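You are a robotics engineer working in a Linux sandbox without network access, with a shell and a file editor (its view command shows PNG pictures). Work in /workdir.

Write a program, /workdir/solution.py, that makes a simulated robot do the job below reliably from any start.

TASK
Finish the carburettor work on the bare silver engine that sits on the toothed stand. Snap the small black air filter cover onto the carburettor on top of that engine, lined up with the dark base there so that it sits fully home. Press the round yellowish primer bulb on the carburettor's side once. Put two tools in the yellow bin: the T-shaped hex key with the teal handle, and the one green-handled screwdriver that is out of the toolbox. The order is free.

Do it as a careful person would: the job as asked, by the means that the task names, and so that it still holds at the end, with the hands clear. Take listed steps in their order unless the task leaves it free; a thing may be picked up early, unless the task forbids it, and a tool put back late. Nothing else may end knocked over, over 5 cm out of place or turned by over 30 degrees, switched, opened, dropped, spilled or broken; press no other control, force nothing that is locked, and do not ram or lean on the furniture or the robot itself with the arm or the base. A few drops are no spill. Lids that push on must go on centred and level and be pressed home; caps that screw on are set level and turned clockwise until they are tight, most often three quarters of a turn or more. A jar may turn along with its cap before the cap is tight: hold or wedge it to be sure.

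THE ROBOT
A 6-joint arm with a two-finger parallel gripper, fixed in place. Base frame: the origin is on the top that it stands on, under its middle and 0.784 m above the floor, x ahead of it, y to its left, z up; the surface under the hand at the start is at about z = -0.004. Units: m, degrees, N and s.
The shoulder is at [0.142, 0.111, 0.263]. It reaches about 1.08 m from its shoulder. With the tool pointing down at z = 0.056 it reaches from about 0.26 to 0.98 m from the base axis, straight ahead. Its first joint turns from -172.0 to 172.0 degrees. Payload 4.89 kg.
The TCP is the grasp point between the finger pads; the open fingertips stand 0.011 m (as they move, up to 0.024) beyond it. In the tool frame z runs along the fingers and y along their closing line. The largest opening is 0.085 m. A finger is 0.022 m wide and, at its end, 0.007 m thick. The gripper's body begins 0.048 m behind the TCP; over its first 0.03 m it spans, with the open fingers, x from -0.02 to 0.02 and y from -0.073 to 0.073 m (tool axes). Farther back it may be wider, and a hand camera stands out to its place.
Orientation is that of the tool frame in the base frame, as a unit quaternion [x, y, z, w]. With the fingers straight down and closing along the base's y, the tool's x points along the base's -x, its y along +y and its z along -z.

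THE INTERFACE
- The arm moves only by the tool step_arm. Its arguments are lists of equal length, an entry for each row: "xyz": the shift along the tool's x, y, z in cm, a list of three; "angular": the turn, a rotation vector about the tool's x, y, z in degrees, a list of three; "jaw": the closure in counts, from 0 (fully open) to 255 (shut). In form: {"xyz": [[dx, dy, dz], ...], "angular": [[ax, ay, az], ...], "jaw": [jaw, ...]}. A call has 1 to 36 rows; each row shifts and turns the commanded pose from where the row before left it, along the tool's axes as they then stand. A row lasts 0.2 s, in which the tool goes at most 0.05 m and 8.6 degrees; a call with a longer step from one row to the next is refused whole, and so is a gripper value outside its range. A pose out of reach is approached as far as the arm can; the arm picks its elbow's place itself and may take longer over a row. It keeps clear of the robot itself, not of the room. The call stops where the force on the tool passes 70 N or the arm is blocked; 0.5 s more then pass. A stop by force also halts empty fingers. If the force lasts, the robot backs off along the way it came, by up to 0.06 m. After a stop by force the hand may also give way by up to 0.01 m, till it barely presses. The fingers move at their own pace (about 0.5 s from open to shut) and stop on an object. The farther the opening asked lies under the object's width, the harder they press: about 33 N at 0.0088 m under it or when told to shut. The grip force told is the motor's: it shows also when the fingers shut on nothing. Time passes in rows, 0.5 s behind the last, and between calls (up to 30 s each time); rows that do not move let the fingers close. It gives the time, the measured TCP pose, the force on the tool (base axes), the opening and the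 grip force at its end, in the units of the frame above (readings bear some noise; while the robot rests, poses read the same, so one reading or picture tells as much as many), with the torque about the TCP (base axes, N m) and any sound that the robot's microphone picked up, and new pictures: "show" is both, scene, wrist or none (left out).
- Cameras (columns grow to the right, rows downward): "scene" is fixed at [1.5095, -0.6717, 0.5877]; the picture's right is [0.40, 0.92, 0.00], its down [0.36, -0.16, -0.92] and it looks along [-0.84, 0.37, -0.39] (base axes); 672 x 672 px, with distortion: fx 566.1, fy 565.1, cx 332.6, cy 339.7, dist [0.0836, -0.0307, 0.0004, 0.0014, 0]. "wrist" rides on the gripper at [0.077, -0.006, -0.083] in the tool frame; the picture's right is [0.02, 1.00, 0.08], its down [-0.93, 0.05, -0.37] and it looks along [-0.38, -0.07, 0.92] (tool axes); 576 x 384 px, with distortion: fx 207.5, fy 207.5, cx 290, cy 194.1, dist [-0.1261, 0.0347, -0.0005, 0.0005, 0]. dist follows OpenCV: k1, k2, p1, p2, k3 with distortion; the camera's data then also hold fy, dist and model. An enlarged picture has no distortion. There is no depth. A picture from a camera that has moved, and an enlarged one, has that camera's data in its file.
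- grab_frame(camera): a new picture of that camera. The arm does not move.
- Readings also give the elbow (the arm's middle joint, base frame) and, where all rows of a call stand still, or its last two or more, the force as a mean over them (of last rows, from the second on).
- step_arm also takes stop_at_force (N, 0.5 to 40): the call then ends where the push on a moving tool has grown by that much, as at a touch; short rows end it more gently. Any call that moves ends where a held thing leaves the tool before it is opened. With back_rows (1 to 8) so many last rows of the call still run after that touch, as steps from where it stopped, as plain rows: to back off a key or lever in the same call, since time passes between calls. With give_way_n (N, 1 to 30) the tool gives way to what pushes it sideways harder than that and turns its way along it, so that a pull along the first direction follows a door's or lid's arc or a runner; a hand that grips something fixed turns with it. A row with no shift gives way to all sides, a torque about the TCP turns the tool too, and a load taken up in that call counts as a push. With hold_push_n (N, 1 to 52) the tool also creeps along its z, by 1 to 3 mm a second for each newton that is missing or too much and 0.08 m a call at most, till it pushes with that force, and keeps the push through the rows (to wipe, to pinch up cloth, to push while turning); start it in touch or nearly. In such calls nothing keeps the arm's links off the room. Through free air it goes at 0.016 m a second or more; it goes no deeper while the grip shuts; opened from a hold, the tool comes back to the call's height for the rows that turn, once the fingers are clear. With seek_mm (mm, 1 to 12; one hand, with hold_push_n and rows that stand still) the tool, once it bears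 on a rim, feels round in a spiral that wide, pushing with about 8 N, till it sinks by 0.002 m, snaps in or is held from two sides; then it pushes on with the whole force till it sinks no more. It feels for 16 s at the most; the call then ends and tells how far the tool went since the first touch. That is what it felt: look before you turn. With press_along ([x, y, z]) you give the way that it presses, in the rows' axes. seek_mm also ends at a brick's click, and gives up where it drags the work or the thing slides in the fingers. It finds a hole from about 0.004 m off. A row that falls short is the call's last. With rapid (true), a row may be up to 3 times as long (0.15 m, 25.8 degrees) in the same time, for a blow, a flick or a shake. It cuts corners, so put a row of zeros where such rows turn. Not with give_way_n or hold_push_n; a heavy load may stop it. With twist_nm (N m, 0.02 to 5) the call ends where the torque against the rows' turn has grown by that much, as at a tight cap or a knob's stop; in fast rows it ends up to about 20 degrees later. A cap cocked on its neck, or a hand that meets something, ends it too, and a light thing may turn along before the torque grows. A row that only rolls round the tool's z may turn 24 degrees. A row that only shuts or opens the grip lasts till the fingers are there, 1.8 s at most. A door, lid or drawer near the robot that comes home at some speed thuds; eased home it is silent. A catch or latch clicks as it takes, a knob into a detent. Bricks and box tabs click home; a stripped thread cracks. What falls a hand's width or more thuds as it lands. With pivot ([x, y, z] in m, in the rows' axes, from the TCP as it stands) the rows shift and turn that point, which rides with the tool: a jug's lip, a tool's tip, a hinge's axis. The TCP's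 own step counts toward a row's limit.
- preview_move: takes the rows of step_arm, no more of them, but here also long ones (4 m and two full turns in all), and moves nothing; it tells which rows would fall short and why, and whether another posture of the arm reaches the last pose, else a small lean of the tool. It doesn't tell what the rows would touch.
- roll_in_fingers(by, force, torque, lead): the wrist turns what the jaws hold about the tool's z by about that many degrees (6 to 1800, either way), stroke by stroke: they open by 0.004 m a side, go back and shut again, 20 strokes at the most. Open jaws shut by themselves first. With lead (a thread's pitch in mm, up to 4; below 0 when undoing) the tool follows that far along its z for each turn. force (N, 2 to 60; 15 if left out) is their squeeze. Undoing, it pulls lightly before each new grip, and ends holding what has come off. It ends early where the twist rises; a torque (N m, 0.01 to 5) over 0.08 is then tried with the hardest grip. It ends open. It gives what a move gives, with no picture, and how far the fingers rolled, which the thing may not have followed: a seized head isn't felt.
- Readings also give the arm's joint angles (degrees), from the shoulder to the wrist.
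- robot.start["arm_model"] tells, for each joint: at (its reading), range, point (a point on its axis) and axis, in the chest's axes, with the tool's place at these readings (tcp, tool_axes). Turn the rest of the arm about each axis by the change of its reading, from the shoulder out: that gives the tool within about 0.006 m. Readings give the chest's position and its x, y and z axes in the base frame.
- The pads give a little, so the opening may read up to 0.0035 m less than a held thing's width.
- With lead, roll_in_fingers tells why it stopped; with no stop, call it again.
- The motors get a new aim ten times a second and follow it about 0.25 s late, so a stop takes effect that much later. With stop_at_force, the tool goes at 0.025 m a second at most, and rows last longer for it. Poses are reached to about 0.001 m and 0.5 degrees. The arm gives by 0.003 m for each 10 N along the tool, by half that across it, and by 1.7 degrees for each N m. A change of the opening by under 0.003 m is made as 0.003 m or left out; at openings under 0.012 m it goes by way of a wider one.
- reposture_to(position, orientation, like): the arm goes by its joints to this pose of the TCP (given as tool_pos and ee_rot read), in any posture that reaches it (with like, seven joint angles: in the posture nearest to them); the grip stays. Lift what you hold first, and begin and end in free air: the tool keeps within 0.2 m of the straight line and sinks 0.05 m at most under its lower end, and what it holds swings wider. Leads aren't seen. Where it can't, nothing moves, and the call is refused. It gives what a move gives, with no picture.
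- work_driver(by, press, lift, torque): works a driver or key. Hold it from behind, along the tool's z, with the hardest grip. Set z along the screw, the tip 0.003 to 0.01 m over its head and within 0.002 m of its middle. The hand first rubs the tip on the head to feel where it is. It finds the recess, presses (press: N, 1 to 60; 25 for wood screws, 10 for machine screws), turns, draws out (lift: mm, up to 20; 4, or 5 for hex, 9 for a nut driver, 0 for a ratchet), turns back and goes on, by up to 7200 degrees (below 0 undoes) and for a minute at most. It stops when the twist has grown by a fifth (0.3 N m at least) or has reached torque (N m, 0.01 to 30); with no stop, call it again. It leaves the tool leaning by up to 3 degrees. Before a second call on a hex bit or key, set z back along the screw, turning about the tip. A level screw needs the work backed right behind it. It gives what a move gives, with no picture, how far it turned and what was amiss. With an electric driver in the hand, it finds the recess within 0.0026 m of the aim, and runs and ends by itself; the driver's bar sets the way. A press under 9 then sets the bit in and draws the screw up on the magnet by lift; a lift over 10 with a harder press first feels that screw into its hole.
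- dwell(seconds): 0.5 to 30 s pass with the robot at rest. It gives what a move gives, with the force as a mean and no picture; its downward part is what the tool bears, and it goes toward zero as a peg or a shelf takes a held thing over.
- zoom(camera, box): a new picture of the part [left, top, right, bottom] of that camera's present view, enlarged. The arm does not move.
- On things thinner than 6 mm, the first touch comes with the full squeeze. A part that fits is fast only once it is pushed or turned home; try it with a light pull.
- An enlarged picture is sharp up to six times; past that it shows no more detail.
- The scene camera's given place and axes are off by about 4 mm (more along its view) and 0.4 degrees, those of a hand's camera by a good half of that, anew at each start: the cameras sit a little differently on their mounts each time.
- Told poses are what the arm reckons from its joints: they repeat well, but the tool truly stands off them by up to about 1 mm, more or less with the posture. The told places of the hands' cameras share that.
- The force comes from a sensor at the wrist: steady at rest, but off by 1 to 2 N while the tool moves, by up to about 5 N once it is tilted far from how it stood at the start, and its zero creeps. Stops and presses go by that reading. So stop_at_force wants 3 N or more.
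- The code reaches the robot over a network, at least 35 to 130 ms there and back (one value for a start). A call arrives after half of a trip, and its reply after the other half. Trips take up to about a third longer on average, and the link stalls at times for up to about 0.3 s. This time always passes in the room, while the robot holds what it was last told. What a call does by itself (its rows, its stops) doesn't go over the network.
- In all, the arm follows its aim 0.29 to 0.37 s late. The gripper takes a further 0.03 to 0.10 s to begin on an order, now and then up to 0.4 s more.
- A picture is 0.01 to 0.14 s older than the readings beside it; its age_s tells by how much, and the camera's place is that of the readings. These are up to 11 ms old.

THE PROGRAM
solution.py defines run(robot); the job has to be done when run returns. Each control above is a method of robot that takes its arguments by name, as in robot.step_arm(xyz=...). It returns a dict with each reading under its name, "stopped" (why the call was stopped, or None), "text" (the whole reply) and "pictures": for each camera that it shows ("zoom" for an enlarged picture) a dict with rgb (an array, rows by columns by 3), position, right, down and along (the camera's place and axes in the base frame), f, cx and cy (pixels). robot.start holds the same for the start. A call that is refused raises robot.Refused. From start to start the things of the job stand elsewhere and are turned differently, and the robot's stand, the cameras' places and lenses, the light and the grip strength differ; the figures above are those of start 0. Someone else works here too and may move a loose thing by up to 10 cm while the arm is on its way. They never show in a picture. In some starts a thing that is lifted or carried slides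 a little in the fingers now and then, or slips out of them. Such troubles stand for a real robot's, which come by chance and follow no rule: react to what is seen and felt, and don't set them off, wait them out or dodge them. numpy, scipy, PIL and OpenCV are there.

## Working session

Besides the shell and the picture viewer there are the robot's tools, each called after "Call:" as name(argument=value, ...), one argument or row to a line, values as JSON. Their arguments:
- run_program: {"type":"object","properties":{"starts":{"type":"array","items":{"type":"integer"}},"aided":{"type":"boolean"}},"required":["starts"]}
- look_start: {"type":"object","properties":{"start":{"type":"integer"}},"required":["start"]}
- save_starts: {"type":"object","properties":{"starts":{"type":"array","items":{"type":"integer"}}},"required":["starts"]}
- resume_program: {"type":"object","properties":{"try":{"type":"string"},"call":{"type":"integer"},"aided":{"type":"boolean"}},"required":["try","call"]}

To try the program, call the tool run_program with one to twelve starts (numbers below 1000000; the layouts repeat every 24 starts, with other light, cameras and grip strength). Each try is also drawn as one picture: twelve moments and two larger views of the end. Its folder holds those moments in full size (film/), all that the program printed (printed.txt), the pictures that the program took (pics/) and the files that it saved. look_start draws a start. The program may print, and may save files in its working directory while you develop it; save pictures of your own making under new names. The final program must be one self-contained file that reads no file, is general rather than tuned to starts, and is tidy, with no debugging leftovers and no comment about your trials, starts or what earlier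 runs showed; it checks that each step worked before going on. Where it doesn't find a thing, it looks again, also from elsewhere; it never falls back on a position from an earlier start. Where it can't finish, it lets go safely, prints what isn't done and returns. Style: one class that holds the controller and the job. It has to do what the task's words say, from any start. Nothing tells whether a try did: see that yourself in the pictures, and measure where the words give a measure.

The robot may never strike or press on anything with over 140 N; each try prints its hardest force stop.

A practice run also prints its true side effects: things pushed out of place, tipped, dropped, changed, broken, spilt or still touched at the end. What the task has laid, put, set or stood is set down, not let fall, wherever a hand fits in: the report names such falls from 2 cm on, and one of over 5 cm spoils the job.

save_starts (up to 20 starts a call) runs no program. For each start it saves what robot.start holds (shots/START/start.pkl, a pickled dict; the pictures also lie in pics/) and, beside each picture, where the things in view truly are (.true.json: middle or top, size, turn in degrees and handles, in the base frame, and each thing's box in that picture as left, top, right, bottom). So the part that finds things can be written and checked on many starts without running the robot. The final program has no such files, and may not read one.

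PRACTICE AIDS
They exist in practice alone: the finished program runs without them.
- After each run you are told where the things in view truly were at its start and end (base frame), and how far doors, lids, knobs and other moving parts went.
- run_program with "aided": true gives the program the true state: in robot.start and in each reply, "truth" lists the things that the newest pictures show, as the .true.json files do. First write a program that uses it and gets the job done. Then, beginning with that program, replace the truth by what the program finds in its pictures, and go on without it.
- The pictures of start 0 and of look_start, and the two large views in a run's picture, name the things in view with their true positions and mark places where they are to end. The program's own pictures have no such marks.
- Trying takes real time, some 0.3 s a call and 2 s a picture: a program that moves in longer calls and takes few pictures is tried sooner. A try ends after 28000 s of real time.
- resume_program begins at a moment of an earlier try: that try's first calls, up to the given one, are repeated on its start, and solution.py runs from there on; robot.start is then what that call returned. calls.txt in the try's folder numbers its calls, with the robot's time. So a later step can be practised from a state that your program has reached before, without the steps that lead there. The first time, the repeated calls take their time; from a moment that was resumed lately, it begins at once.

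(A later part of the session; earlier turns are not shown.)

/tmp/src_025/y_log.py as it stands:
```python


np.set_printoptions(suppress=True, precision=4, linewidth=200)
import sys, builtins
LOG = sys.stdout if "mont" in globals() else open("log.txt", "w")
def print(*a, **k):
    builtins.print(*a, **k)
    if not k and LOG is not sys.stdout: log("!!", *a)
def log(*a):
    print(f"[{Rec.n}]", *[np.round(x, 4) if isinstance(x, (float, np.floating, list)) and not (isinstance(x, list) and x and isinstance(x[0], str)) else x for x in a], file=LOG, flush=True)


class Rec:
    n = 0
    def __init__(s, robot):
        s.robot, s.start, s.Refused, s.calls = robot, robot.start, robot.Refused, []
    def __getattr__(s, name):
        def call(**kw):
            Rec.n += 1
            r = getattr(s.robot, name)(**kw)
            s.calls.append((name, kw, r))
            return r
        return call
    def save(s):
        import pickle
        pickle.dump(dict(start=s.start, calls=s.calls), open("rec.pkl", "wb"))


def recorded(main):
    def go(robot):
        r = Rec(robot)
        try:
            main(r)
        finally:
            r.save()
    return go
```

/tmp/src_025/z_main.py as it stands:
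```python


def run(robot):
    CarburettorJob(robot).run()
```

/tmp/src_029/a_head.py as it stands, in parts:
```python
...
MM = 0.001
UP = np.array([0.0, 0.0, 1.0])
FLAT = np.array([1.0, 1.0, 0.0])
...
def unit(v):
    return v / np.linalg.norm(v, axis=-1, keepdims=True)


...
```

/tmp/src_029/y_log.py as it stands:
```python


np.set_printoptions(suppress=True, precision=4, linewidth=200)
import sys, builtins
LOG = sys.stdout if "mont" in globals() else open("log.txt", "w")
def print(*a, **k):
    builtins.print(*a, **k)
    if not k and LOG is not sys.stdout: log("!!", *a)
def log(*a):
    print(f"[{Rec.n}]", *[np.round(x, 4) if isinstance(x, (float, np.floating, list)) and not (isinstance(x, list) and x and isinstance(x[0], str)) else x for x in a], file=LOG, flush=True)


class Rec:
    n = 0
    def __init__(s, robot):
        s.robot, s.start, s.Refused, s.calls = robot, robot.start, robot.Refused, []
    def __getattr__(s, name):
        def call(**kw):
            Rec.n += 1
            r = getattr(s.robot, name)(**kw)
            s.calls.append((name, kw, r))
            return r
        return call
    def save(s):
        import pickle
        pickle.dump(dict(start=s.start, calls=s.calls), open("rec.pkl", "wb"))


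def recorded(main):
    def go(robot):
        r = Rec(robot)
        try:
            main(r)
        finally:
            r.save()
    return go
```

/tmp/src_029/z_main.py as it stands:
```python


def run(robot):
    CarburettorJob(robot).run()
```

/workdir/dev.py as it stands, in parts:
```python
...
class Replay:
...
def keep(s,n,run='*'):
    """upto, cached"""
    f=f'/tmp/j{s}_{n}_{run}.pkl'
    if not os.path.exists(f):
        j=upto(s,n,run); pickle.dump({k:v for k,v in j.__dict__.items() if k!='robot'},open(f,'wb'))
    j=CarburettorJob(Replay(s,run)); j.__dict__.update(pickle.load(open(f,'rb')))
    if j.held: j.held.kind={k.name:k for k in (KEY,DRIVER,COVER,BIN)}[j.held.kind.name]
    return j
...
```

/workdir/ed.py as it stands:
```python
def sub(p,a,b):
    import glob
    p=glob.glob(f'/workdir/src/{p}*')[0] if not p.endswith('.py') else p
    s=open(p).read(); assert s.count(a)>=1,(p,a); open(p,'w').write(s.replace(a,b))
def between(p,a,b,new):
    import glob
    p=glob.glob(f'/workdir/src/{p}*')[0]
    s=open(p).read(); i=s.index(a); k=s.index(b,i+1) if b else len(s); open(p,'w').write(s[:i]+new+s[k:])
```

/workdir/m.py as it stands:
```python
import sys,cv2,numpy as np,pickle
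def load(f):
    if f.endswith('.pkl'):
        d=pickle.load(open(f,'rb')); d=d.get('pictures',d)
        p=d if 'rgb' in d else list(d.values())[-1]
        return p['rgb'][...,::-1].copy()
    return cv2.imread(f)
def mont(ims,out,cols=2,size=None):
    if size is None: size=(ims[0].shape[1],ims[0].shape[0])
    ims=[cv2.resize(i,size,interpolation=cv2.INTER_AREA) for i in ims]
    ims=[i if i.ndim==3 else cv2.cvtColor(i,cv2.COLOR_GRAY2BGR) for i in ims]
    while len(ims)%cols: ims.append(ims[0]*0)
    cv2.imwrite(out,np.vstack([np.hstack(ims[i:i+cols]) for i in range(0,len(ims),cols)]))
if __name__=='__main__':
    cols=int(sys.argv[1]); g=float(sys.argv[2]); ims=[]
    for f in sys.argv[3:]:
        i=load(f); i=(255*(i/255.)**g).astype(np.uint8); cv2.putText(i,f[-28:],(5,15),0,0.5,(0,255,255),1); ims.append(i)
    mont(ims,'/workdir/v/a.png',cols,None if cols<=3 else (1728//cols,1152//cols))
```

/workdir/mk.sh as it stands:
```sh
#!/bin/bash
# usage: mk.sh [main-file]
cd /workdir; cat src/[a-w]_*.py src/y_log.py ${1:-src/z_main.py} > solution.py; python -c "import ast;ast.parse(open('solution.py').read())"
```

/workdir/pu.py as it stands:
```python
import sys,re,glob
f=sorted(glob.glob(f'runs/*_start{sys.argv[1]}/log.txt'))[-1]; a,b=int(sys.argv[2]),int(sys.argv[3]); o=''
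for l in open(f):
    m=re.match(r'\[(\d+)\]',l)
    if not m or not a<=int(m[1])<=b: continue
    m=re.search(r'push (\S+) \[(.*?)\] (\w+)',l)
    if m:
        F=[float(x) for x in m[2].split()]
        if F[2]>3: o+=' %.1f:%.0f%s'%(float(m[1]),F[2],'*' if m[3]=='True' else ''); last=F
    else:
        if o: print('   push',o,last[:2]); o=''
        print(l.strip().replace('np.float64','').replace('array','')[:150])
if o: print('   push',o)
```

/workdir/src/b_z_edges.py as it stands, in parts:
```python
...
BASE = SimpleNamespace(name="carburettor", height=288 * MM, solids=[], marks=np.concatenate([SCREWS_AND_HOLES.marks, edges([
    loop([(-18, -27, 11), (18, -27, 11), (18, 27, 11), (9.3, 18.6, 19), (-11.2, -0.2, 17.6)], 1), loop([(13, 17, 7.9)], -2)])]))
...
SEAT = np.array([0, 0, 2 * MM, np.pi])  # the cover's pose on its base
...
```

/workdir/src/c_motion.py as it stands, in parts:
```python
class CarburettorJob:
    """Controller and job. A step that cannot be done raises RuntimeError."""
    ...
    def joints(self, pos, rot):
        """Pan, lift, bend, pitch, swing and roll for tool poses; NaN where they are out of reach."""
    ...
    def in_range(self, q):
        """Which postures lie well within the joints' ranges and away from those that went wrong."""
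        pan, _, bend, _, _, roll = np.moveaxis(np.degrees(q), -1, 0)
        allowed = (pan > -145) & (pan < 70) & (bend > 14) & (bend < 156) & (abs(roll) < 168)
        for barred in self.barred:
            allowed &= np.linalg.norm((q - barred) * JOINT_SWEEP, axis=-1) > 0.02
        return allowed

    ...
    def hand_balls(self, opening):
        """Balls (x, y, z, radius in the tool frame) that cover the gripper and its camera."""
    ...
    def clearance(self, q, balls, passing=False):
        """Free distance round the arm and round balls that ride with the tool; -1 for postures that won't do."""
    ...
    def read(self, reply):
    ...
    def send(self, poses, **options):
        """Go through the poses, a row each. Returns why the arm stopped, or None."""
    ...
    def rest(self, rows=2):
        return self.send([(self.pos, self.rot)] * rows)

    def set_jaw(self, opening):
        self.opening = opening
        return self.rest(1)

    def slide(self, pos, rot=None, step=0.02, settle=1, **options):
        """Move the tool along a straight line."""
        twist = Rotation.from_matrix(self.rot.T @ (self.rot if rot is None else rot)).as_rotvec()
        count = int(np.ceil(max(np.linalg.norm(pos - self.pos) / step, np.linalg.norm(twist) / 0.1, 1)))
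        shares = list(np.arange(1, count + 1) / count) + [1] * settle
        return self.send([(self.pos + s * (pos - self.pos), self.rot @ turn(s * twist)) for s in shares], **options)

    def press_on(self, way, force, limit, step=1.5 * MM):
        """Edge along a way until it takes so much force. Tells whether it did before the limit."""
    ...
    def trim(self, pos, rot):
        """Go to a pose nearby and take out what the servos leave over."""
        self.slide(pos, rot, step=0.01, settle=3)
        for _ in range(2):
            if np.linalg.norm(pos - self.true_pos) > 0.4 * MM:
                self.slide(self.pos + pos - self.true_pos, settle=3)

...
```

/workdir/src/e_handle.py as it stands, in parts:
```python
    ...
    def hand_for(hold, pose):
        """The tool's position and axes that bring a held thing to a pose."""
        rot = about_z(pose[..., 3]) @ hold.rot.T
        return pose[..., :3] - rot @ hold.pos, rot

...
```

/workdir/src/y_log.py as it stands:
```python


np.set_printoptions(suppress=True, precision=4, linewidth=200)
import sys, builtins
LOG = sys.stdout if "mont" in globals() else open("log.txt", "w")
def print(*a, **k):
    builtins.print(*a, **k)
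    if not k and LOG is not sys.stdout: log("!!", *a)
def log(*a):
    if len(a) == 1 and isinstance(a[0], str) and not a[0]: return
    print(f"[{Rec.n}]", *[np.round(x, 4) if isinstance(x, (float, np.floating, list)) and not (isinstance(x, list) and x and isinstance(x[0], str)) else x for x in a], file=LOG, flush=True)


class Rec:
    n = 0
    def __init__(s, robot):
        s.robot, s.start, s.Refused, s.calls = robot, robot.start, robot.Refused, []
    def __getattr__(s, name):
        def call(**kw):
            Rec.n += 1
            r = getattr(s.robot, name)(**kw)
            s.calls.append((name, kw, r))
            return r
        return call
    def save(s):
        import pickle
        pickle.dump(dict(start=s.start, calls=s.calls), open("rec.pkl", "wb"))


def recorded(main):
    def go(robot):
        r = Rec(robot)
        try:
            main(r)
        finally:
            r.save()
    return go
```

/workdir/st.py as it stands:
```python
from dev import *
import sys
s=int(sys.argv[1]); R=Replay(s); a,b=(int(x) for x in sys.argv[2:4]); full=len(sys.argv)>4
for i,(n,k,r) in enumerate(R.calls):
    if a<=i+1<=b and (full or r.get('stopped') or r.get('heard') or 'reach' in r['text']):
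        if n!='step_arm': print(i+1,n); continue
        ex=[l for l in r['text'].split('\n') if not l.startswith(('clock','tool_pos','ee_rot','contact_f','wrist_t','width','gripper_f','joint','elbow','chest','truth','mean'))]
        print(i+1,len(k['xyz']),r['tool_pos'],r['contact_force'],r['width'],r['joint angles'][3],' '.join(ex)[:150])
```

```bash
cd /workdir && python - <<'E'
from dev import *
R=Replay(63,'031')
for t in R.calls[130][2]['truth']:
    if t['centre'][2]>0.25: print(t['name'],t['centre'],t['size'],t.get('foot_top_z'))
ims=[R.calls[i-1][2]['pictures']['zoom']['rgb'][...,::-1].copy() for i in (172,186,205)]
R=Replay(54,'031')
ims+=[R.calls[i-1][2]['pictures']['zoom']['rgb'][...,::-1].copy() for i in (156,169,185)]
mont([(255*(i/255)**0.7).astype(np.uint8) for i in ims],'v/a.png',3,(500,500))
E
python st.py 63 186 204 full | cut -c1-100
```

```text
carburettor [0.883, -0.197, 0.268] [0.069, 0.089, 0.037] [0.25, 0.287]
186 zoom
187 5 [0.872, -0.1958, 0.313] [-0.3, 0.8, 1.7] 0.0583 71.2 
188 2 [0.8718, -0.1958, 0.3206] [-0.7, 1.3, 0.5] 0.0557 70.6 
189 4 [0.8685, -0.1959, 0.3213] [0.1, 0.9, 0.7] 0.0557 71.3 
190 4 [0.8683, -0.197, 0.3206] [-0.6, 1.9, 0.9] 0.0557 71.3 
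191 4 [0.8683, -0.197, 0.3205] [-0.7, 2.0, 1.0] 0.0557 71.3 
192 3 [0.8684, -0.1969, 0.3183] [-0.4, 1.2, 0.5] 0.0557 71.4 
193 3 [0.8685, -0.1968, 0.3175] [-0.7, 1.3, 4.5] 0.0557 71.7 
194 3 [0.8684, -0.1968, 0.317] [-1.4, 1.4, 7.9] 0.0557 71.8 
195 3 [0.8685, -0.197, 0.3169] [-0.5, 1.5, 12.0] 0.0557 71.6 
196 3 [0.8683, -0.1971, 0.3168] [-1.8, 1.4, 17.1] 0.0557 71.7 
197 3 [0.8683, -0.1969, 0.3168] [-2.7, 0.6, 20.2] 0.0557 71.7 
198 3 [0.8681, -0.1971, 0.3167] [-2.1, 2.0, 25.7] 0.0557 71.9 
199 3 [0.8681, -0.197, 0.3166] [-2.8, 1.2, 28.8] 0.0557 71.9 
200 3 [0.8681, -0.1971, 0.3163] [-1.7, 2.5, 32.8] 0.0557 72.2 
201 3 [0.8691, -0.1965, 0.3124] [-0.2, 2.2, 29.7] 0.056 72.4 
202 3 [0.8692, -0.197, 0.3111] [1.2, 2.2, 31.1] 0.056 72.5 
203 3 [0.8694, -0.1968, 0.3096] [1.9, 1.4, 33.6] 0.0564 72.6 
204 3 [0.8693, -0.197, 0.3091] [2.4, 2.8, 36.7] 0.0564 72.7 Traceback (most recent call last):
  File "<stdin>", line 4, in <module>
KeyError: 'size'
```

View /workdir/v/a.png

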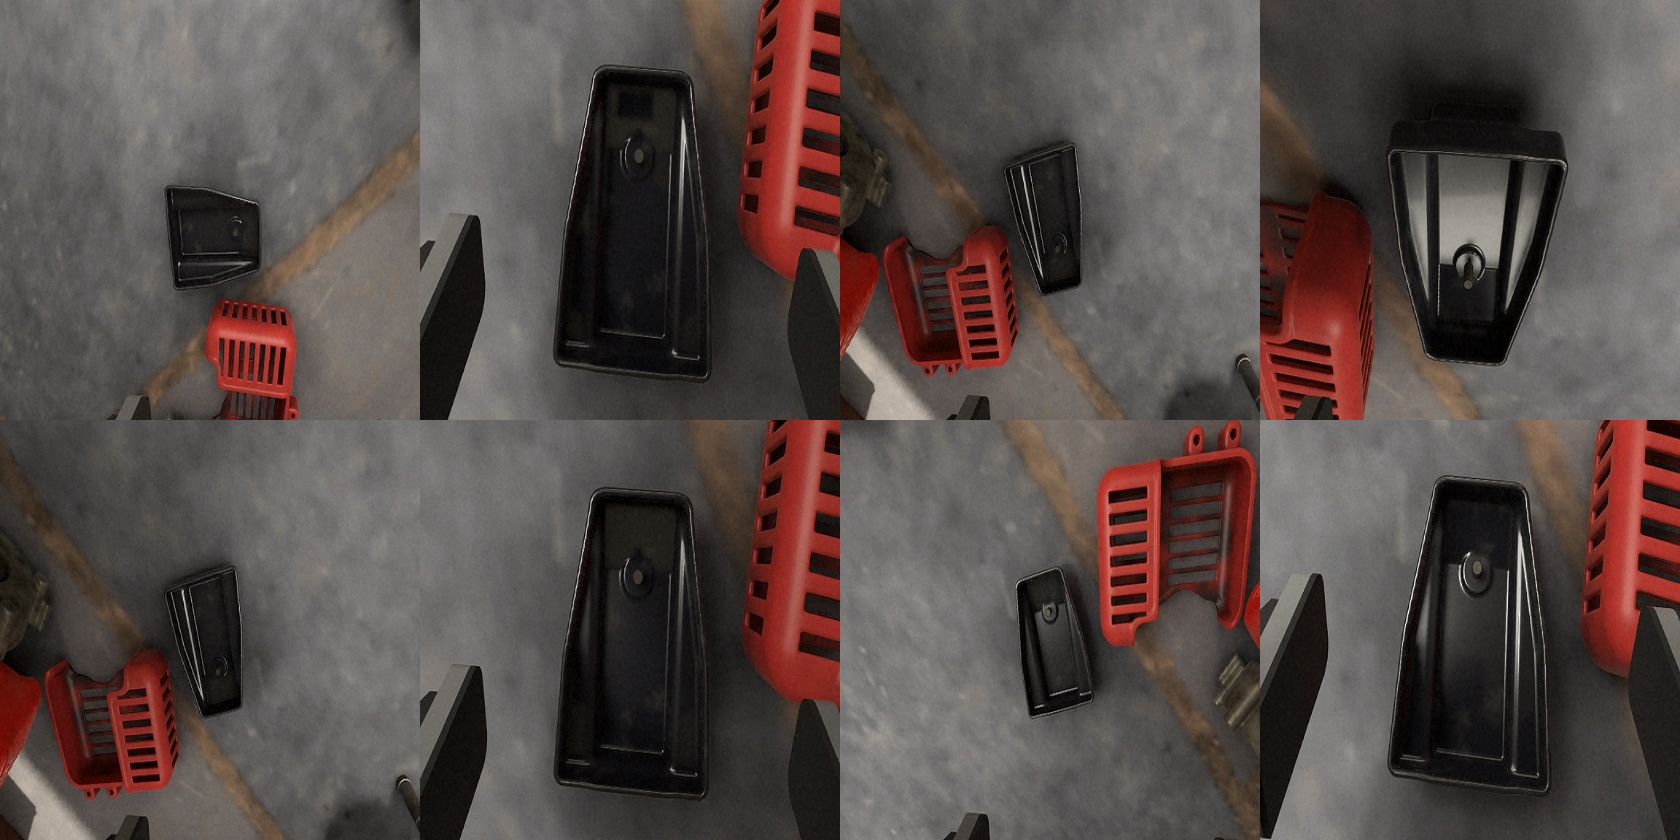

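```bash
cd /workdir && python pu.py 55 135 170; python pu.py 54 300 320; cat > x2.py <<'E'
@recorded
def run(robot):
    j = CarburettorJob.__new__(CarburettorJob)
    j.robot, j.clicked, j.snapped, j.held, j.opening, j.barred = robot, False, False, None, 0, []
    j.read(robot.dwell(seconds=0.5)); j.pos, j.rot, j.free_force = j.true_pos, j.true_rot, j.force
    home = j.pos.copy(); way = unit(j.rot[:, 0] * FLAT)
    for off in (5, -5, 9, -9):
        j.slide(home + off * MM * way + 0.004 * UP, settle=2)
        j.press_on(-UP, 3, 0.03, 2 * MM)
        print(off, "touch", (j.true_pos - home) * 1000, j.reply["clock"])
        r = j.send([(j.pos, j.rot)] * 2, hold_push_n=20, seek_mm=12, press_along=(-UP @ j.rot).tolist())
        print(r, j.snapped, (j.true_pos - home) * 1000, j.force, j.reply["clock"], [l for l in j.reply["text"].split("\n") if not l.startswith(('clock','tool_pos','ee_rot','contact_f','wrist_t','gripper_f','joint','elbow','chest','truth','mean'))])
        j.pos = j.true_pos
        j.slide(j.pos * FLAT + (home[2] + 0.012) * UP, step=0.002, settle=2)
        j.pos = j.true_pos
        t = robot.grab_frame(camera="scene")["truth"]
        print("   ", j.snapped, [(x["centre"], x["yaw"]) for x in t if x["name"] in ("carburettor", "air filter cover")])
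E
./mk.sh x2.py
```

```text
[136] air filter cover [ 0.3273 -0.3566 -0.004   1.5401] 1.2814 1.1667
[144] gripped air filter cover 0.0601 [ 0.26 -0.21  0.64] 31.3 [-0.0001  0.      0.0004]
[147] screw [-0.144  -0.9358  0.    ] 1.1751
   push  1.6:10 1.0:13 0.3:17* 0.2:23*
[305] gripped air filter cover 0.0621 [ 0.05 -0.29  0.1 ] 28.4 [-0.0004  0.0007 -0.0002]
[308] screw [ 0.6664 -1.7962  0.    ] 1.304
   push  2.6:5 2.3:10 1.9:14 0.6:19 0.4:23 0.1:30*
```

Call:
resume_program(
  try="031_start55",
  call=149,
  aided=true,
)

```text
start 55: the program crashed; ended at 346 s after 13 calls; force stops 0; side effects: filter cover is still touched; picture: runs/032_start55/film.png
truly, at the start (base frame, m): carburettor middle [0.472, -0.214, 0.266], turned 56.0 degrees; primer bulb middle [0.484, -0.173, 0.262], slid to -0.0 (shut 0.0, open 0.006); four millimetre tee hex key middle [0.665, 0.074, 0.005], turned -136.0 degrees; parts bin middle [0.734, -0.668, 0.062], turned -159.0 degrees; short green screwdriver middle [0.867, -0.185, 0.004], turned 21.0 degrees; choke lever middle [0.501, -0.238, 0.275], turned to 0.0 degrees (shut 0.0, open 40.0); intake block middle [0.467, -0.199, 0.237], turned 56.0 degrees; starter cup middle [0.492, -0.228, 0.198], turned to 0.0 degrees (shut 0.0, open 360.0); bare engine middle [0.478, -0.22, 0.201], turned 56.0 degrees; sprocket engine stand middle [0.477, -0.205, 0.066], turned 91.0 degrees; stop switch wire middle [0.395, -0.278, 0.208]; ignition lead middle [0.583, 0.199, 0.127]; spark plug boot middle [0.615, 0.229, 0.149], turned 111.0 degrees; spare engine spark plug middle [0.616, 0.235, 0.129], turned 111.0 degrees; oily cotton rag middle [0.687, -0.148, 0.01]; spare engine cover screw middle [0.585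, 0.273, 0.134], turned 111.0 degrees
truly, at the end (base frame, m): carburettor middle [0.469, -0.212, 0.266], turned 52.0 degrees; primer bulb middle [0.484, -0.173, 0.262], slid to -0.0 (shut 0.0, open 0.006); four millimetre tee hex key middle [0.743, -0.643, 0.009], turned -39.0 degrees; parts bin middle [0.734, -0.668, 0.062], turned -159.0 degrees; short green screwdriver middle [0.731, -0.709, 0.008], turned -84.0 degrees; air filter cover middle [0.463, -0.217, 0.315], turned -125.0 degrees; choke lever middle [0.496, -0.238, 0.275], turned to 0.0 degrees (shut 0.0, open 40.0); right carburettor screw middle [0.46, -0.184, 0.262], turned 52.0 degrees; throttle lever middle [0.451, -0.175, 0.262], turned to -0.0 degrees (shut 0.0, open 60.0); intake block middle [0.465, -0.197, 0.237], turned 52.0 degrees; starter cup middle [0.489, -0.227, 0.198], turned to 0.0 degrees (shut 0.0, open 360.0); bare engine middle [0.475, -0.219, 0.201], turned 53.0 degrees; stop switch wire middle [0.39, -0.274, 0.208]; spark plug middle [0.413, -0.151, 0.186], turned 53.0 degrees; sprocket engine stand middle [0.477, -0.205, 0.066], turned 91.0 degrees; oily cotton rag middle [0.687, -0.148, 0.01]
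truly, parts that move: primer bulb slides from 0 (shut) to 6 (open) mm: -0 at the start, -0 to 6 on the way, -0 at the end; choke lever turns from 0 (shut) to 40 (open) degrees: 0 at the start, 0 to 0 on the way, 0 at the end; starter cup turns from 0 (shut) to 360 (open) degrees: 0 at the start, 0 to 0 on the way, 0 at the end; teal pliers handle turns from 0 (shut) to 32 (open) degrees: -0 at the start, -0 to -0 on the way, -0 at the end; red pliers handle turns from 0 (shut) to 32 (open) degrees: 0 at the start, 0 to 0 on the way, 0 at the end; throttle lever turns from 0 (shut) to 60 (open) degrees: -0 at the start, -0 to -0 on the way, -0 at the end
5 touch [-3.6  2.2 -9.6] 325.5
None False [ -8.9   0.9 -10.1] [ 0.15 -0.89  7.55] 342.3 ['width: 0.0595', 'the tool went since the first touch: [-0.0058, -0.0015, -0.0003]']
    False [([0.469, -0.212, 0.266], 52.0), ([0.463, -0.217, 0.315], -125.0)]
Traceback (most recent call last):
  File "solution.py", line 1451, in go
    main(r)
    ~~~~^^^
  File "solution.py", line 1471, in run
    print("   ", j.snapped, [(x["centre"], x["yaw"]) for x in t if x["name"] in ("carburettor", "air filter cover")])
    ~~~~~^^^^^^^^^^^^^^^^^^^^^^^^^^^^^^^^^^^^^^^^^^^^^^^^^^^^^^^^^^^^^^^^^^^^^^^^^^^^^^^^^^^^^^^^^^^^^^^^^^^^^^^^^^^^
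  File "solution.py", line 1425, in print
    if not k and LOG is not sys.stdout: log("!!", *a)
                                        ~~~^^^^^^^^^^
  File "solution.py", line 1428, in log
    print(f"[{Rec.n}]", *[np.round(x, 4) if isinstance(x, (float, np.floating, list)) and not (isinstance(x, list) and x and isinstance(x[0], str)) else x for x in a], file=LOG, flush=True)
                          ~~~~~~~~^^^^^^
ValueError: setting an array element with a sequence. The requested array has an inhomogeneous shape after 2 dimensions. The detected shape was (2, 2) + inhomogeneous part.
```

```bash
cd /workdir && cat > x2.py <<'E'
@recorded
def run(robot):
    j = CarburettorJob.__new__(CarburettorJob)
    j.robot, j.clicked, j.snapped, j.held, j.opening, j.barred = robot, False, False, None, 0, []
    j.read(robot.dwell(seconds=0.5)); j.pos, j.rot, j.free_force = j.true_pos, j.true_rot, j.force
    home = j.pos.copy(); way = unit(j.rot[:, 0] * FLAT)
    for off, ease in ((7, 0.5), (-7, 0.5), (7, 1.5), (-7, 0)):
        j.slide(home + off * MM * way + 0.004 * UP, settle=2)
        j.press_on(-UP, 4, 0.03, 2 * MM)
        o = f"{off} touch {((j.true_pos - home) * 1000).round(1)} "
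        j.slide(j.pos * FLAT + (j.true_pos[2] + ease * MM) * UP, settle=2)
        for i in range(10):
            j.slide(j.pos - np.sign(off) * 1.5 * MM * way, settle=1)
            o += f" | {(j.true_pos - home) @ way * 1000:.1f} z{(j.true_pos - home)[2] * 1000:.1f} F{(j.force - j.free_force) @ way:.0f},{(j.force - j.free_force)[2]:.0f}{'*' * j.snapped}"
            if j.snapped: break
        j.slide(j.pos * FLAT + (home[2] + 0.012) * UP, step=0.002, settle=2)
        t = robot.grab_frame(camera="scene")["truth"]
        print(o + str((j.snapped, j.width, [(x["centre"], x["yaw"]) for x in t if x["name"] in ("carburettor", "air filter cover")])))
E
./mk.sh x2.py
```

```text
(no output)
```

Call:
resume_program(
  try="031_start55",
  call=149,
  aided=true,
)

```text
start 55: the program ran to its end; ended at 418 s after 87 calls; force stops 0; side effects: filter cover is still touched; picture: runs/033_start55/film.png
truly, at the start (base frame, m): carburettor middle [0.472, -0.214, 0.266], turned 56.0 degrees; primer bulb middle [0.484, -0.173, 0.262], slid to -0.0 (shut 0.0, open 0.006); four millimetre tee hex key middle [0.665, 0.074, 0.005], turned -136.0 degrees; parts bin middle [0.734, -0.668, 0.062], turned -159.0 degrees; short green screwdriver middle [0.867, -0.185, 0.004], turned 21.0 degrees; choke lever middle [0.501, -0.238, 0.275], turned to 0.0 degrees (shut 0.0, open 40.0); intake block middle [0.467, -0.199, 0.237], turned 56.0 degrees; starter cup middle [0.492, -0.228, 0.198], turned to 0.0 degrees (shut 0.0, open 360.0); bare engine middle [0.478, -0.22, 0.201], turned 56.0 degrees; sprocket engine stand middle [0.477, -0.205, 0.066], turned 91.0 degrees; stop switch wire middle [0.395, -0.278, 0.208]; ignition lead middle [0.583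, 0.199, 0.127]; spark plug boot middle [0.615, 0.229, 0.149], turned 111.0 degrees; spare engine spark plug middle [0.616, 0.235, 0.129], turned 111.0 degrees; oily cotton rag middle [0.687, -0.148, 0.01]; spare engine cover screw middle [0.585, 0.273, 0.134], turned 111.0 degrees
truly, at the end (base frame, m): carburettor middle [0.468, -0.206, 0.266], turned 59.0 degrees; primer bulb middle [0.478, -0.165, 0.262], slid to -0.0 (shut 0.0, open 0.006); four millimetre tee hex key middle [0.743, -0.643, 0.009], turned -39.0 degrees; parts bin middle [0.734, -0.668, 0.062], turned -159.0 degrees; short green screwdriver middle [0.731, -0.709, 0.008], turned -84.0 degrees; air filter cover middle [0.472, -0.221, 0.314], turned -127.0 degrees; choke lever middle [0.498, -0.228, 0.275], turned to 0.0 degrees (shut 0.0, open 40.0); right carburettor screw middle [0.455, -0.18, 0.262], turned 63.0 degrees; throttle lever middle [0.446, -0.172, 0.262], turned to -0.0 degrees (shut 0.0, open 60.0); intake block middle [0.462, -0.192, 0.237], turned 63.0 degrees; starter cup middle [0.492, -0.216, 0.198], turned to 0.0 degrees (shut 0.0, open 360.0); bare engine middle [0.477, -0.211, 0.201], turned 63.0 degrees; stop switch wire middle [0.403, -0.28, 0.208]; spark plug middle [0.403, -0.155, 0.186], turned 63.0 degrees; sprocket engine stand middle [0.476, -0.205, 0.066], turned 91.0 degrees; oily cotton rag middle [0.687, -0.148, 0.01]
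truly, parts that move: primer bulb slides from 0 (shut) to 6 (open) mm: -0 at the start, -0 to -0 on the way, -0 at the end; choke lever turns from 0 (shut) to 40 (open) degrees: 0 at the start, 0 to 0 on the way, 0 at the end; starter cup turns from 0 (shut) to 360 (open) degrees: 0 at the start, 0 to 0 on the way, 0 at the end; throttle lever turns from 0 (shut) to 60 (open) degrees: -0 at the start, -0 to -0 on the way, -0 at the end
7 touch [-5.6  3.5 -9.6]  | 5.8 z-9.5 F1,0 | 3.4 z-9.6 F0,0 | 2.4 z-9.3 F0,0 | 0.7 z-9.3 F0,0 | -0.6 z-9.3 F0,0 | -2.8 z-9.3 F-0,-0 | -3.9 z-9.2 F1,-0 | -5.5 z-9.4 F1,-0 | -6.8 z-9.4 F1,-0 | -8.6 z-9.3 F1,-0(False, 0.0601, [([0.471, -0.215, 0.266], 55.0), ([0.48, -0.227, 0.319], -125.0)])
-7 touch [ 6.2 -4.4 -9.9]  | -6.3 z-9.5 F-0,1 | -4.8 z-9.7 F-1,2 | -2.9 z-9.6 F-0,0 | -2.1 z-9.5 F-1,2 | -0.2 z-9.5 F-0,0 | 1.4 z-9.6 F-1,-0 | 2.3 z-9.1 F-1,0 | 4.3 z-9.3 F-1,2 | 6.4 z-9.4 F-0,0 | 7.3 z-9.2 F-1,-1(False, 0.0601, [([0.471, -0.215, 0.266], 55.0), ([0.467, -0.218, 0.318], -125.0)])
7 touch [-4.9  3.7 -9.6]  | 4.6 z-9.4 F0,-0 | 3.5 z-9.2 F0,0 | 1.6 z-9.3 F0,0 | 0.6 z-9.3 F0,-0 | -1.4 z-9.4 F0,-1 | -2.4 z-9.2 F0,-1 | -4.4 z-9.2 F1,-0 | -5.3 z-9.4 F0,-0 | -7.5 z-9.2 F1,-0 | -8.3 z-9.4 F0,-0(False, 0.058, [([0.471, -0.215, 0.266], 55.0), ([0.484, -0.229, 0.315], -125.0)])
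-7 touch [ 6.8 -4.5 -7.4]  | -7.6 z-7.4 F-2,5 | -5.7 z-7.2 F-2,5 | -5.1 z-7.2 F-3,4 | -4.2 z-6.9 F-8,4 | -3.2 z-6.6 F-10,4 | -2.1 z-6.6 F-10,3 | 0.0 z-6.3 F-11,4 | 2.1 z-6.9 F-8,2 | 3.3 z-6.8 F-10,3 | 4.9 z-7.1 F-9,3(False, 0.0576, [([0.468, -0.206, 0.266], 59.0), ([0.472, -0.221, 0.314], -127.0)])
```

```bash
cd /workdir && python - <<'E'
from ed import *
sub('x2.py','((7, 0.5), (-7, 0.5), (7, 1.5), (-7, 0))','((7, 2), (-7, 2), (7, 1.2), (-7, 2.8))')
sub('x2.py','j.slide(j.pos * FLAT + (j.true_pos[2] + ease * MM) * UP, settle=2)','j.trim((home + off * MM * way) * FLAT + (j.true_pos[2] + ease * MM) * UP, j.rot)')
E
./mk.sh x2.py
```

```text
(no output)
```

Call:
resume_program(
  try="031_start55",
  call=149,
  aided=true,
)

```text
start 55: the program ran to its end; ended at 433 s after 97 calls; force stops 0; side effects: filter cover is still touched; picture: runs/034_start55/film.png
truly, at the start (base frame, m): carburettor middle [0.472, -0.214, 0.266], turned 56.0 degrees; primer bulb middle [0.484, -0.173, 0.262], slid to -0.0 (shut 0.0, open 0.006); four millimetre tee hex key middle [0.665, 0.074, 0.005], turned -136.0 degrees; parts bin middle [0.734, -0.668, 0.062], turned -159.0 degrees; short green screwdriver middle [0.867, -0.185, 0.004], turned 21.0 degrees; choke lever middle [0.501, -0.238, 0.275], turned to 0.0 degrees (shut 0.0, open 40.0); intake block middle [0.467, -0.199, 0.237], turned 56.0 degrees; starter cup middle [0.492, -0.228, 0.198], turned to 0.0 degrees (shut 0.0, open 360.0); bare engine middle [0.478, -0.22, 0.201], turned 56.0 degrees; sprocket engine stand middle [0.477, -0.205, 0.066], turned 91.0 degrees; stop switch wire middle [0.395, -0.278, 0.208]; ignition lead middle [0.583, 0.199, 0.127]; spark plug boot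 middle [0.615, 0.229, 0.149], turned 111.0 degrees; spare engine spark plug middle [0.616, 0.235, 0.129], turned 111.0 degrees; oily cotton rag middle [0.687, -0.148, 0.01]; spare engine cover screw middle [0.585, 0.273, 0.134], turned 111.0 degrees
truly, at the end (base frame, m): carburettor middle [0.47, -0.216, 0.266], turned 52.0 degrees; primer bulb middle [0.486, -0.176, 0.262], slid to -0.0 (shut 0.0, open 0.006); four millimetre tee hex key middle [0.743, -0.643, 0.009], turned -39.0 degrees; parts bin middle [0.734, -0.668, 0.062], turned -159.0 degrees; short green screwdriver middle [0.731, -0.709, 0.008], turned -84.0 degrees; air filter cover middle [0.467, -0.218, 0.319], turned -125.0 degrees; choke lever middle [0.497, -0.241, 0.275], turned to 0.0 degrees (shut 0.0, open 40.0); throttle lever middle [0.453, -0.178, 0.262], turned to -0.0 degrees (shut 0.0, open 60.0); intake block middle [0.466, -0.2, 0.237], turned 54.0 degrees; starter cup middle [0.491, -0.228, 0.198], turned to -0.0 degrees (shut 0.0, open 360.0); bare engine middle [0.477, -0.221, 0.201], turned 56.0 degrees; stop switch wire middle [0.394, -0.279, 0.208]; spark plug middle [0.412, -0.155, 0.186], turned 56.0 degrees; sprocket engine stand middle [0.476, -0.205, 0.066], turned 91.0 degrees; oily cotton rag middle [0.687, -0.148, 0.01]; slotted cylinder cover middle [0.246, -0.459, 0.022], turned 73.0 degrees
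truly, parts that move: primer bulb slides from 0 (shut) to 6 (open) mm: -0 at the start, -0 to -0 on the way, -0 at the end; choke lever turns from 0 (shut) to 40 (open) degrees: 0 at the start, 0 to 0 on the way, 0 at the end; starter cup turns from 0 (shut) to 360 (open) degrees: 0 at the start, 0 to 0 on the way, -0 at the end; throttle lever turns from 0 (shut) to 60 (open) degrees: -0 at the start, -0 to -0 on the way, -0 at the end
7 touch [-5.6  3.5 -9.6]  | 5.5 z-7.2 F0,-0 | 4.7 z-7.2 F0,-1 | 2.3 z-6.6 F-0,2 | 1.6 z-6.5 F1,2 | 0.5 z-6.7 F4,3 | -0.5 z-6.5 F6,3 | -1.3 z-6.7 F9,4 | -2.2 z-6.6 F10,4 | -3.0 z-6.3 F11,5 | -4.6 z-6.2 F13,5(False, 0.0601, [([0.471, -0.215, 0.266], 55.0), ([0.479, -0.227, 0.319], -125.0)])
-7 touch [  6.8  -4.3 -10.1]  | -5.8 z-7.4 F-0,-0 | -3.9 z-7.6 F0,-1 | -2.9 z-7.6 F-0,-1 | -0.8 z-6.5 F-0,2 | 0.1 z-6.3 F-1,0 | 2.0 z-6.4 F-2,2 | 3.0 z-6.2 F-4,1 | 3.5 z-6.2 F-8,1 | 4.3 z-6.0 F-10,1 | 5.8 z-5.8 F-10,2(False, 0.0601, [([0.471, -0.215, 0.266], 52.0), ([0.466, -0.218, 0.319], -125.0)])
7 touch [-4.9  4.  -9.6]  | 5.5 z-9.2 F0,0 | 4.1 z-9.1 F0,-0 | 2.1 z-9.3 F1,-0 | 1.0 z-9.2 F0,-0 | -1.0 z-9.2 F0,-1 | -1.9 z-9.3 F1,-1 | -4.2 z-9.6 F1,-1 | -5.1 z-9.4 F1,-1 | -6.2 z-9.5 F1,-0 | -8.5 z-9.5 F1,-0(False, 0.0601, [([0.471, -0.215, 0.266], 52.0), ([0.48, -0.227, 0.319], -125.0)])
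-7 touch [ 7.2 -4.1 -9.8]  | -6.1 z-6.2 F0,-1 | -3.8 z-6.3 F0,-1 | -3.0 z-6.7 F0,-1 | -0.8 z-6.4 F-1,1 | 0.4 z-6.2 F0,0 | 2.2 z-6.1 F-0,0 | 2.8 z-6.2 F-1,-0 | 4.1 z-5.8 F-4,-0 | 4.5 z-5.6 F-7,-1 | 5.8 z-5.2 F-9,-1(False, 0.0601, [([0.47, -0.216, 0.266], 52.0), ([0.467, -0.218, 0.319], -125.0)])
```

```bash
cd /workdir && cat > x2.py <<'E'
@recorded
def run(robot):
    j = CarburettorJob.__new__(CarburettorJob)
    j.robot, j.clicked, j.snapped, j.held, j.opening, j.barred = robot, False, False, None, 0, []
    j.read(robot.dwell(seconds=0.5)); j.pos, j.rot, j.free_force = j.true_pos, j.true_rot, j.force
    home = j.pos.copy(); way = unit(j.rot[:, 0] * FLAT); side = np.cross(UP, way)
    def show(o):
        t = robot.grab_frame(camera="scene")["truth"]
        print(o + str((j.snapped, j.width, [(x["centre"], x["yaw"], x["tilt"]) for x in t if x["name"] in ("carburettor", "air filter cover")])))
    for off, ease, x in ((7, 4, 0), (-7, 5, 0), (7, 6, 0), (-7, 7.5, 0), (7, 3.5, 2), (-7, 3.5, -2), (7, 3.5, 3), (-7, 3.5, -3), (-7, 3.5, 0)):
        j.slide(j.pos * FLAT + home[2] * UP, settle=0)
        j.slide(home + off * MM * way + x * MM * side, settle=2)
        j.press_on(-UP, 4, 0.03, 2 * MM)
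        z = j.true_pos[2]
        j.trim((home + off * MM * way + x * MM * side) * FLAT + (z + ease * MM) * UP, j.rot)
        o = f"{off} {ease} {x} up {(j.true_pos[2] - z) * 1000:.1f}"
        r = j.slide(j.pos - np.sign(off) * 16 * MM * way, step=0.8 * MM, settle=2, stop_at_force=3)
        o += f" {bool(r)} y {(j.true_pos - home) @ way * 1000:.1f} x {(j.true_pos - home) @ side * 1000:.1f} z{(j.true_pos[2] - z) * 1000:.1f} F{(j.force - j.free_force) @ way:.0f},{(j.force - j.free_force)[2]:.0f} "
        show(o)
    j.slide(j.pos + np.sign(off) * 2 * MM * way)
    j.set_jaw(0.074); j.rest(); show("released")
    j.slide(j.pos + 0.035 * UP); j.set_jaw(0); show("up")
    for i in range(20):
        j.slide(j.pos - 2 * MM * UP, settle=2)
        if j.force[2] > 3: show(f"press {j.force}")
        if j.force[2] > 28: break
E
./mk.sh x2.py
```

```text
(no output)
```

Call:
resume_program(
  try="031_start55",
  call=149,
  aided=true,
)

```text
start 55: the program ran to its end; ended at 495 s after 136 calls; force stops 0; side effects: filter cover is still touched; picture: runs/035_start55/film.png
truly, at the start (base frame, m): carburettor middle [0.472, -0.214, 0.266], turned 56.0 degrees; primer bulb middle [0.484, -0.173, 0.262], slid to -0.0 (shut 0.0, open 0.006); four millimetre tee hex key middle [0.665, 0.074, 0.005], turned -136.0 degrees; parts bin middle [0.734, -0.668, 0.062], turned -159.0 degrees; short green screwdriver middle [0.867, -0.185, 0.004], turned 21.0 degrees; choke lever middle [0.501, -0.238, 0.275], turned to 0.0 degrees (shut 0.0, open 40.0); intake block middle [0.467, -0.199, 0.237], turned 56.0 degrees; starter cup middle [0.492, -0.228, 0.198], turned to 0.0 degrees (shut 0.0, open 360.0); bare engine middle [0.478, -0.22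, 0.201], turned 56.0 degrees; sprocket engine stand middle [0.477, -0.205, 0.066], turned 91.0 degrees; stop switch wire middle [0.395, -0.278, 0.208]; ignition lead middle [0.583, 0.199, 0.127]; spark plug boot middle [0.615, 0.229, 0.149], turned 111.0 degrees; spare engine spark plug middle [0.616, 0.235, 0.129], turned 111.0 degrees; oily cotton rag middle [0.687, -0.148, 0.01]; spare engine cover screw middle [0.585, 0.273, 0.134], turned 111.0 degrees
truly, at the end (base frame, m): carburettor middle [0.471, -0.213, 0.265], turned 55.0 degrees; primer bulb middle [0.484, -0.172, 0.262], slid to -0.0 (shut 0.0, open 0.006); four millimetre tee hex key middle [0.743, -0.643, 0.009], turned -39.0 degrees; parts bin middle [0.734, -0.668, 0.062], turned -159.0 degrees; short green screwdriver middle [0.731, -0.709, 0.008], turned -84.0 degrees; air filter cover middle [0.467, -0.219, 0.298], turned -125.0 degrees; choke lever middle [0.5, -0.237, 0.274], turned to 0.0 degrees (shut 0.0, open 40.0); right carburettor screw middle [0.461, -0.186, 0.262], turned 56.0 degrees; throttle lever middle [0.452, -0.177, 0.262], turned to -0.0 degrees (shut 0.0, open 60.0); intake block middle [0.466, -0.199, 0.237], turned 55.0 degrees; starter cup middle [0.492, -0.228, 0.198], turned to -0.0 degrees (shut 0.0, open 360.0); bare engine middle [0.478, -0.22, 0.201], turned 56.0 degrees; stop switch wire middle [0.395, -0.279, 0.208]; spark plug middle [0.412, -0.155, 0.186], turned 56.0 degrees; sprocket engine stand middle [0.477, -0.205, 0.066], turned 91.0 degrees; oily cotton rag middle [0.687, -0.148, 0.01]
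truly, parts that move: primer bulb slides from 0 (shut) to 6 (open) mm: -0 at the start, -0 to -0 on the way, -0 at the end; choke lever turns from 0 (shut) to 40 (open) degrees: 0 at the start, 0 to 0 on the way, 0 at the end; starter cup turns from 0 (shut) to 360 (open) degrees: 0 at the start, 0 to 0 on the way, -0 at the end; throttle lever turns from 0 (shut) to 60 (open) degrees: -0 at the start, -0 to -0 on the way, -0 at the end
7 4 0 up 4.1 True y -0.5 x -0.6 z3.6 F2,-0 (False, 0.0601, [([0.472, -0.215, 0.266], 55.0, 0), ([0.473, -0.222, 0.301], -125.0, 1)])
-7 5 0 up 4.3 True y 3.7 x -0.2 z4.4 F-2,-1 (False, 0.0601, [([0.469, -0.214, 0.266], 52.0, 0), ([0.47, -0.22, 0.302], -125.0, 1)])
7 6 0 up 6.1 False y -9.8 x -0.1 z5.5 F1,-1 (False, 0.0601, [([0.47, -0.214, 0.266], 53.0, 0), ([0.481, -0.228, 0.304], -125.0, 1)])
-7 7.5 0 up 7.7 False y 10.1 x 0.3 z7.8 F0,-1 (False, 0.0601, [([0.47, -0.214, 0.266], 53.0, 0), ([0.465, -0.216, 0.305], -125.0, 1)])
7 3.5 2 up 3.6 False y -9.9 x 2.3 z3.1 F0,-1 (False, 0.0601, [([0.47, -0.214, 0.266], 53.0, 0), ([0.48, -0.23, 0.301], -125.0, 1)])
-7 3.5 -2 up 3.4 True y 3.9 x -1.9 z3.8 F-2,-1 (False, 0.0601, [([0.47, -0.213, 0.266], 53.0, 0), ([0.471, -0.219, 0.302], -125.0, 1)])
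7 3.5 3 up 4.2 False y -9.8 x 4.0 z3.3 F1,-1 (False, 0.0601, [([0.471, -0.213, 0.266], 53.0, 0), ([0.479, -0.231, 0.302], -125.0, 1)])
-7 3.5 -3 up 3.7 True y 3.7 x -2.9 z4.1 F-2,-1 (False, 0.0601, [([0.471, -0.212, 0.266], 54.0, 0), ([0.472, -0.218, 0.302], -125.0, 1)])
-7 3.5 0 up 3.9 False y 10.0 x 0.3 z4.2 F-0,-1 (False, 0.0601, [([0.471, -0.212, 0.266], 55.0, 0), ([0.465, -0.217, 0.302], -125.0, 1)])
released(False, 0.0744, [([0.471, -0.212, 0.266], 55.0, 0), ([0.467, -0.219, 0.298], -125.0, 1)])
up(False, 0.0, [([0.471, -0.212, 0.266], 55.0, 0), ([0.467, -0.219, 0.298], -125.0, 1)])
press [-1.36 -0.22  6.73](False, 0.0, [([0.471, -0.213, 0.266], 55.0, 0), ([0.467, -0.219, 0.298], -125.0, 1)])
press [-1.97  0.41 11.47](False, 0.0, [([0.471, -0.213, 0.266], 55.0, 0), ([0.467, -0.219, 0.298], -125.0, 1)])
press [-2.52  1.01 16.18](False, 0.0, [([0.471, -0.213, 0.266], 55.0, 1), ([0.467, -0.219, 0.298], -125.0, 1)])
press [-3.14  1.63 21.  ](False, 0.0, [([0.471, -0.213, 0.265], 55.0, 1), ([0.467, -0.219, 0.298], -125.0, 1)])
press [-3.66  2.12 25.7 ](False, 0.0, [([0.471, -0.213, 0.265], 55.0, 1), ([0.467, -0.219, 0.298], -125.0, 1)])
press [-5.77  0.72 30.26](False, 0.0, [([0.471, -0.213, 0.265], 55.0, 1), ([0.467, -0.219, 0.298], -125.0, 1)])
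```

```bash
cd /workdir && python - <<'E'
from dev import *
j=keep(54,272,'031')
h=j.held; pos,rot=j.hand_for(h,j.poses[BASE.name]+SEAT)
q=j.joints(pos+0.015*UP,rot); print(np.degrees(q),j.in_range(q),j.barred,j.clearance(q[None],j.hand_balls(h.opening)))
R=Replay(56,'031'); print([l for l in R.calls[142][2]['text'].split('\n') if 'leant' in l])
E
python pu.py 56 128 175; python st.py 56 139 146 full | cut -c1-120; python pu.py 58 50 230
```

```text
[-52.6998  93.2521 112.9968   0.      -0.     168.7376] False [] [-1.]
['the forearm leant on something, up to 13 N']
[130] bin [ 0.2805 -0.2427 -0.008   6.1729] [0.1641 0.2357 0.1321] 0.8273
[131] screwdriver [ 0.2471 -0.2776 -0.0018 -1.3371] 1.4806
[133] base [ 0.642  -0.1103  0.28    4.8239] 1.4228
[138] air filter cover [ 0.663   0.1012 -0.008   5.423 ] 1.2306 1.1473
[138] plan air filter cover 0.9133 ((0.9133395887304463), ([-0.    ,  0.0052,  0.0218]), ([ 0.    ,  0.309 , -0.9511]))
[141] air filter cover [ 0.6627  0.1011 -0.008   5.4141] 1.3071 0.8629
[147] gripped air filter cover 0.0605 [-0.09  0.72 -0.46] 44.0 [-0.0003 -0.0001  0.0002]
[150] screw [-0.9067  3.0876  0.    ] 1.3492
   push  1.9:3 1.5:9 1.4:14 1.4:19 1.4:26 1.4:31 [-7.49, 1.75]
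[161] screw [ 0.4299 -2.6054  0.    ] 1.3902
   push  1.7:3 1.5:7 -0.0:13* -0.0:18* -0.0:25*
139 36 [0.6647, 0.1081, 0.2445] [-0.4, 0.2, -0.1] 0.0849 96.1 
140 10 [0.6653, 0.1044, 0.0821] [-0.5, 1.1, 0.2] 0.0849 115.2 
141 zoom
142 3 [0.6653, 0.1045, 0.0822] [-0.3, 0.5, 0.2] 0.0747 115.2 
143 16 [0.6654, 0.1042, 0.0132] [-0.4, 0.7, -0.5] 0.0747 115.0 the forearm leant on something, up to 13 N
144 1 [0.6654, 0.1042, 0.0132] [-0.1, 0.7, -0.2] 0.0655 115.0 
145 4 [0.6665, 0.1044, 0.0137] [0.0, 0.1, -0.3] 0.0655 115.2 
146 1 [0.6664, 0.1044, 0.014] [0.1, 0.6, -0.2] 0.0605 115.2 
[50] bulb True 8.4125 0.0077 0.0
[57] bin [ 0.0679 -0.5016 -0.0013  6.166 ] [0.1443 0.2382 0.1145] 0.7859
[57] plan hex key 1.0658 ((0.9769911184307751), ([-0.066 ,  0.0175,  0.0278]), ([ 0.    ,  0.309 , -0.9511]))
[62] hex key [ 0.1727 -1.0606 -0.0013  5.3329] 1.2293
[62] plan hex key 1.9321 ((1.5917402778188285), ([-0.035 ,  0.0053,  0.0277]), ([ 0.5878, -0.223 , -0.7777]))
[64] hex key [ 0.175  -1.0591 -0.0013  5.3306] 1.1089
[72] gripped hex key 0.0044 [0.53 0.31 2.43] 27.0 [ 0.     -0.0005  0.0004]
[73] berth [-0.0041 -0.0012  0.0307] -228.6756 [-0.0275  0.6281 -0.7777]
[76] check bin 75 1.0 1.0
[83] put down hex key [-0.0012  0.0001  0.0004] [-0.43  1.01  3.2 ]
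[91] bin [ 0.0668 -0.5012 -0.0013  6.1613] [0.1435 0.2373 0.1145] 0.7475
[92] hex key [ 0.0538 -0.4669  0.0021  1.9478] 1.3509
[92] plan screwdriver 1.5 None
[97] screwdriver [ 0.1831 -0.4823 -0.0013  4.5494] 1.1524
[102] air filter cover [ 0.5519 -0.459  -0.0013  4.8626] 1.2244 1.0353
[106] bin [ 0.0668 -0.5011 -0.0013  6.1652] [0.1432 0.2372 0.1144] 0.7739
[106] !! Trying again: no way to slide the yellow bin.
[108] plan screwdriver 1.5895 ((0.5026548245743669), ([-0.0296, -0.    ,  0.0281]), ([-0.4067,  0.    , -0.9135]))
[113] screwdriver [ 0.1829 -0.4818 -0.0013  4.5489] 1.1711
[113] plan screwdriver 2.5445 ((0.9424951677765084), ([-0.035 ,  0.0051,  0.0278]), ([-0.    , -0.2756, -0.9613]))
[116] screwdriver [ 0.1825 -0.4822 -0.0013  4.5509] 1.3063
[124] gripped screwdriver 0.0167 [0.48 1.07 1.1 ] 30.7 [ 0.0001 -0.0007  0.0004]
[125] berth [-0.029  -0.0024  0.0331] -280.0 [-0.3985  0.12   -0.9093]
[127] check bin 82 0.9024 0.9146
[136] put down screwdriver [-0.0014  0.0006 -0.0026] [1.7  3.94 4.03]
[144] bin [ 0.0665 -0.501  -0.0013  6.1639] [0.1427 0.237  0.1144] 0.8246
[145] screwdriver [ 0.0175 -0.5287  0.0024 -1.8572] 1.3989
[149] bin [ 0.0666 -0.5009 -0.0013  6.1654] [0.1424 0.2369 0.1143] 0.8197
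[149] astray [-0.0002  0.0002  0.      0.0002]
[151] base [ 0.4175 -0.6031  0.2867  4.16  ] 1.3983
[156] air filter cover [ 0.5518 -0.459  -0.0013  4.8647] 1.219 1.0158
[156] plan air filter cover 0.6087 ((0.6086706693019073), ([-0.    , -0.0002,  0.0207]), ([ 0.    ,  0.1045, -0.9945]))
[158] air filter cover [ 0.551  -0.4597 -0.0013  4.8661] 1.2531 0.9283
[166] gripped air filter cover 0.0601 [-0.09  0.23 -0.2 ] 31.2 [ 0.0002 -0.0003  0.0004]
[174] put down air filter cover [-0.002  -0.0001  0.0032] [-0.68  1.05  4.86]
[183] air filter cover [ 0.5525 -0.4598  0.0019  4.8652] 1.0581 0.9164
[183] plan air filter cover 0.5913 ((0.5913451350605696), ([-0.    , -0.0002,  0.0207]), ([ 0.    ,  0.1045, -0.9945]))
[185] air filter cover [ 0.5545 -0.4591  0.0019  4.8622] 1.2069 0.797
[192] gripped air filter cover 0.0605 [-0.95  0.13 -0.74] 30.4 [-0.0003  0.     -0.0002]
[195] !! Trying again: the air filter cover slipped out of the fingers.
[200] base [ 0.4174 -0.6032  0.287   4.1622] 1.3657
[205] air filter cover [ 0.5542 -0.4574 -0.0013  4.8313] 1.1027 1.0124
[205] plan air filter cover 0.5695 ((0.56953998584784), ([-0.    ,  0.0061,  0.0212]), ([ 0.    ,  0.2079, -0.9781]))
[207] air filter cover [ 0.554  -0.4581 -0.0013  4.8153] 1.2631 0.8879
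[215] gripped air filter cover 0.0612 [-1.13 -0.28 -1.06] 30.3 [ 0.0005 -0.0004 -0.0002]
[218] screw [-0.172  1.461  0.   ] 1.3576
   push  0.9:5 0.6:10 -0.7:13* -0.7:17* -0.7:22*
```

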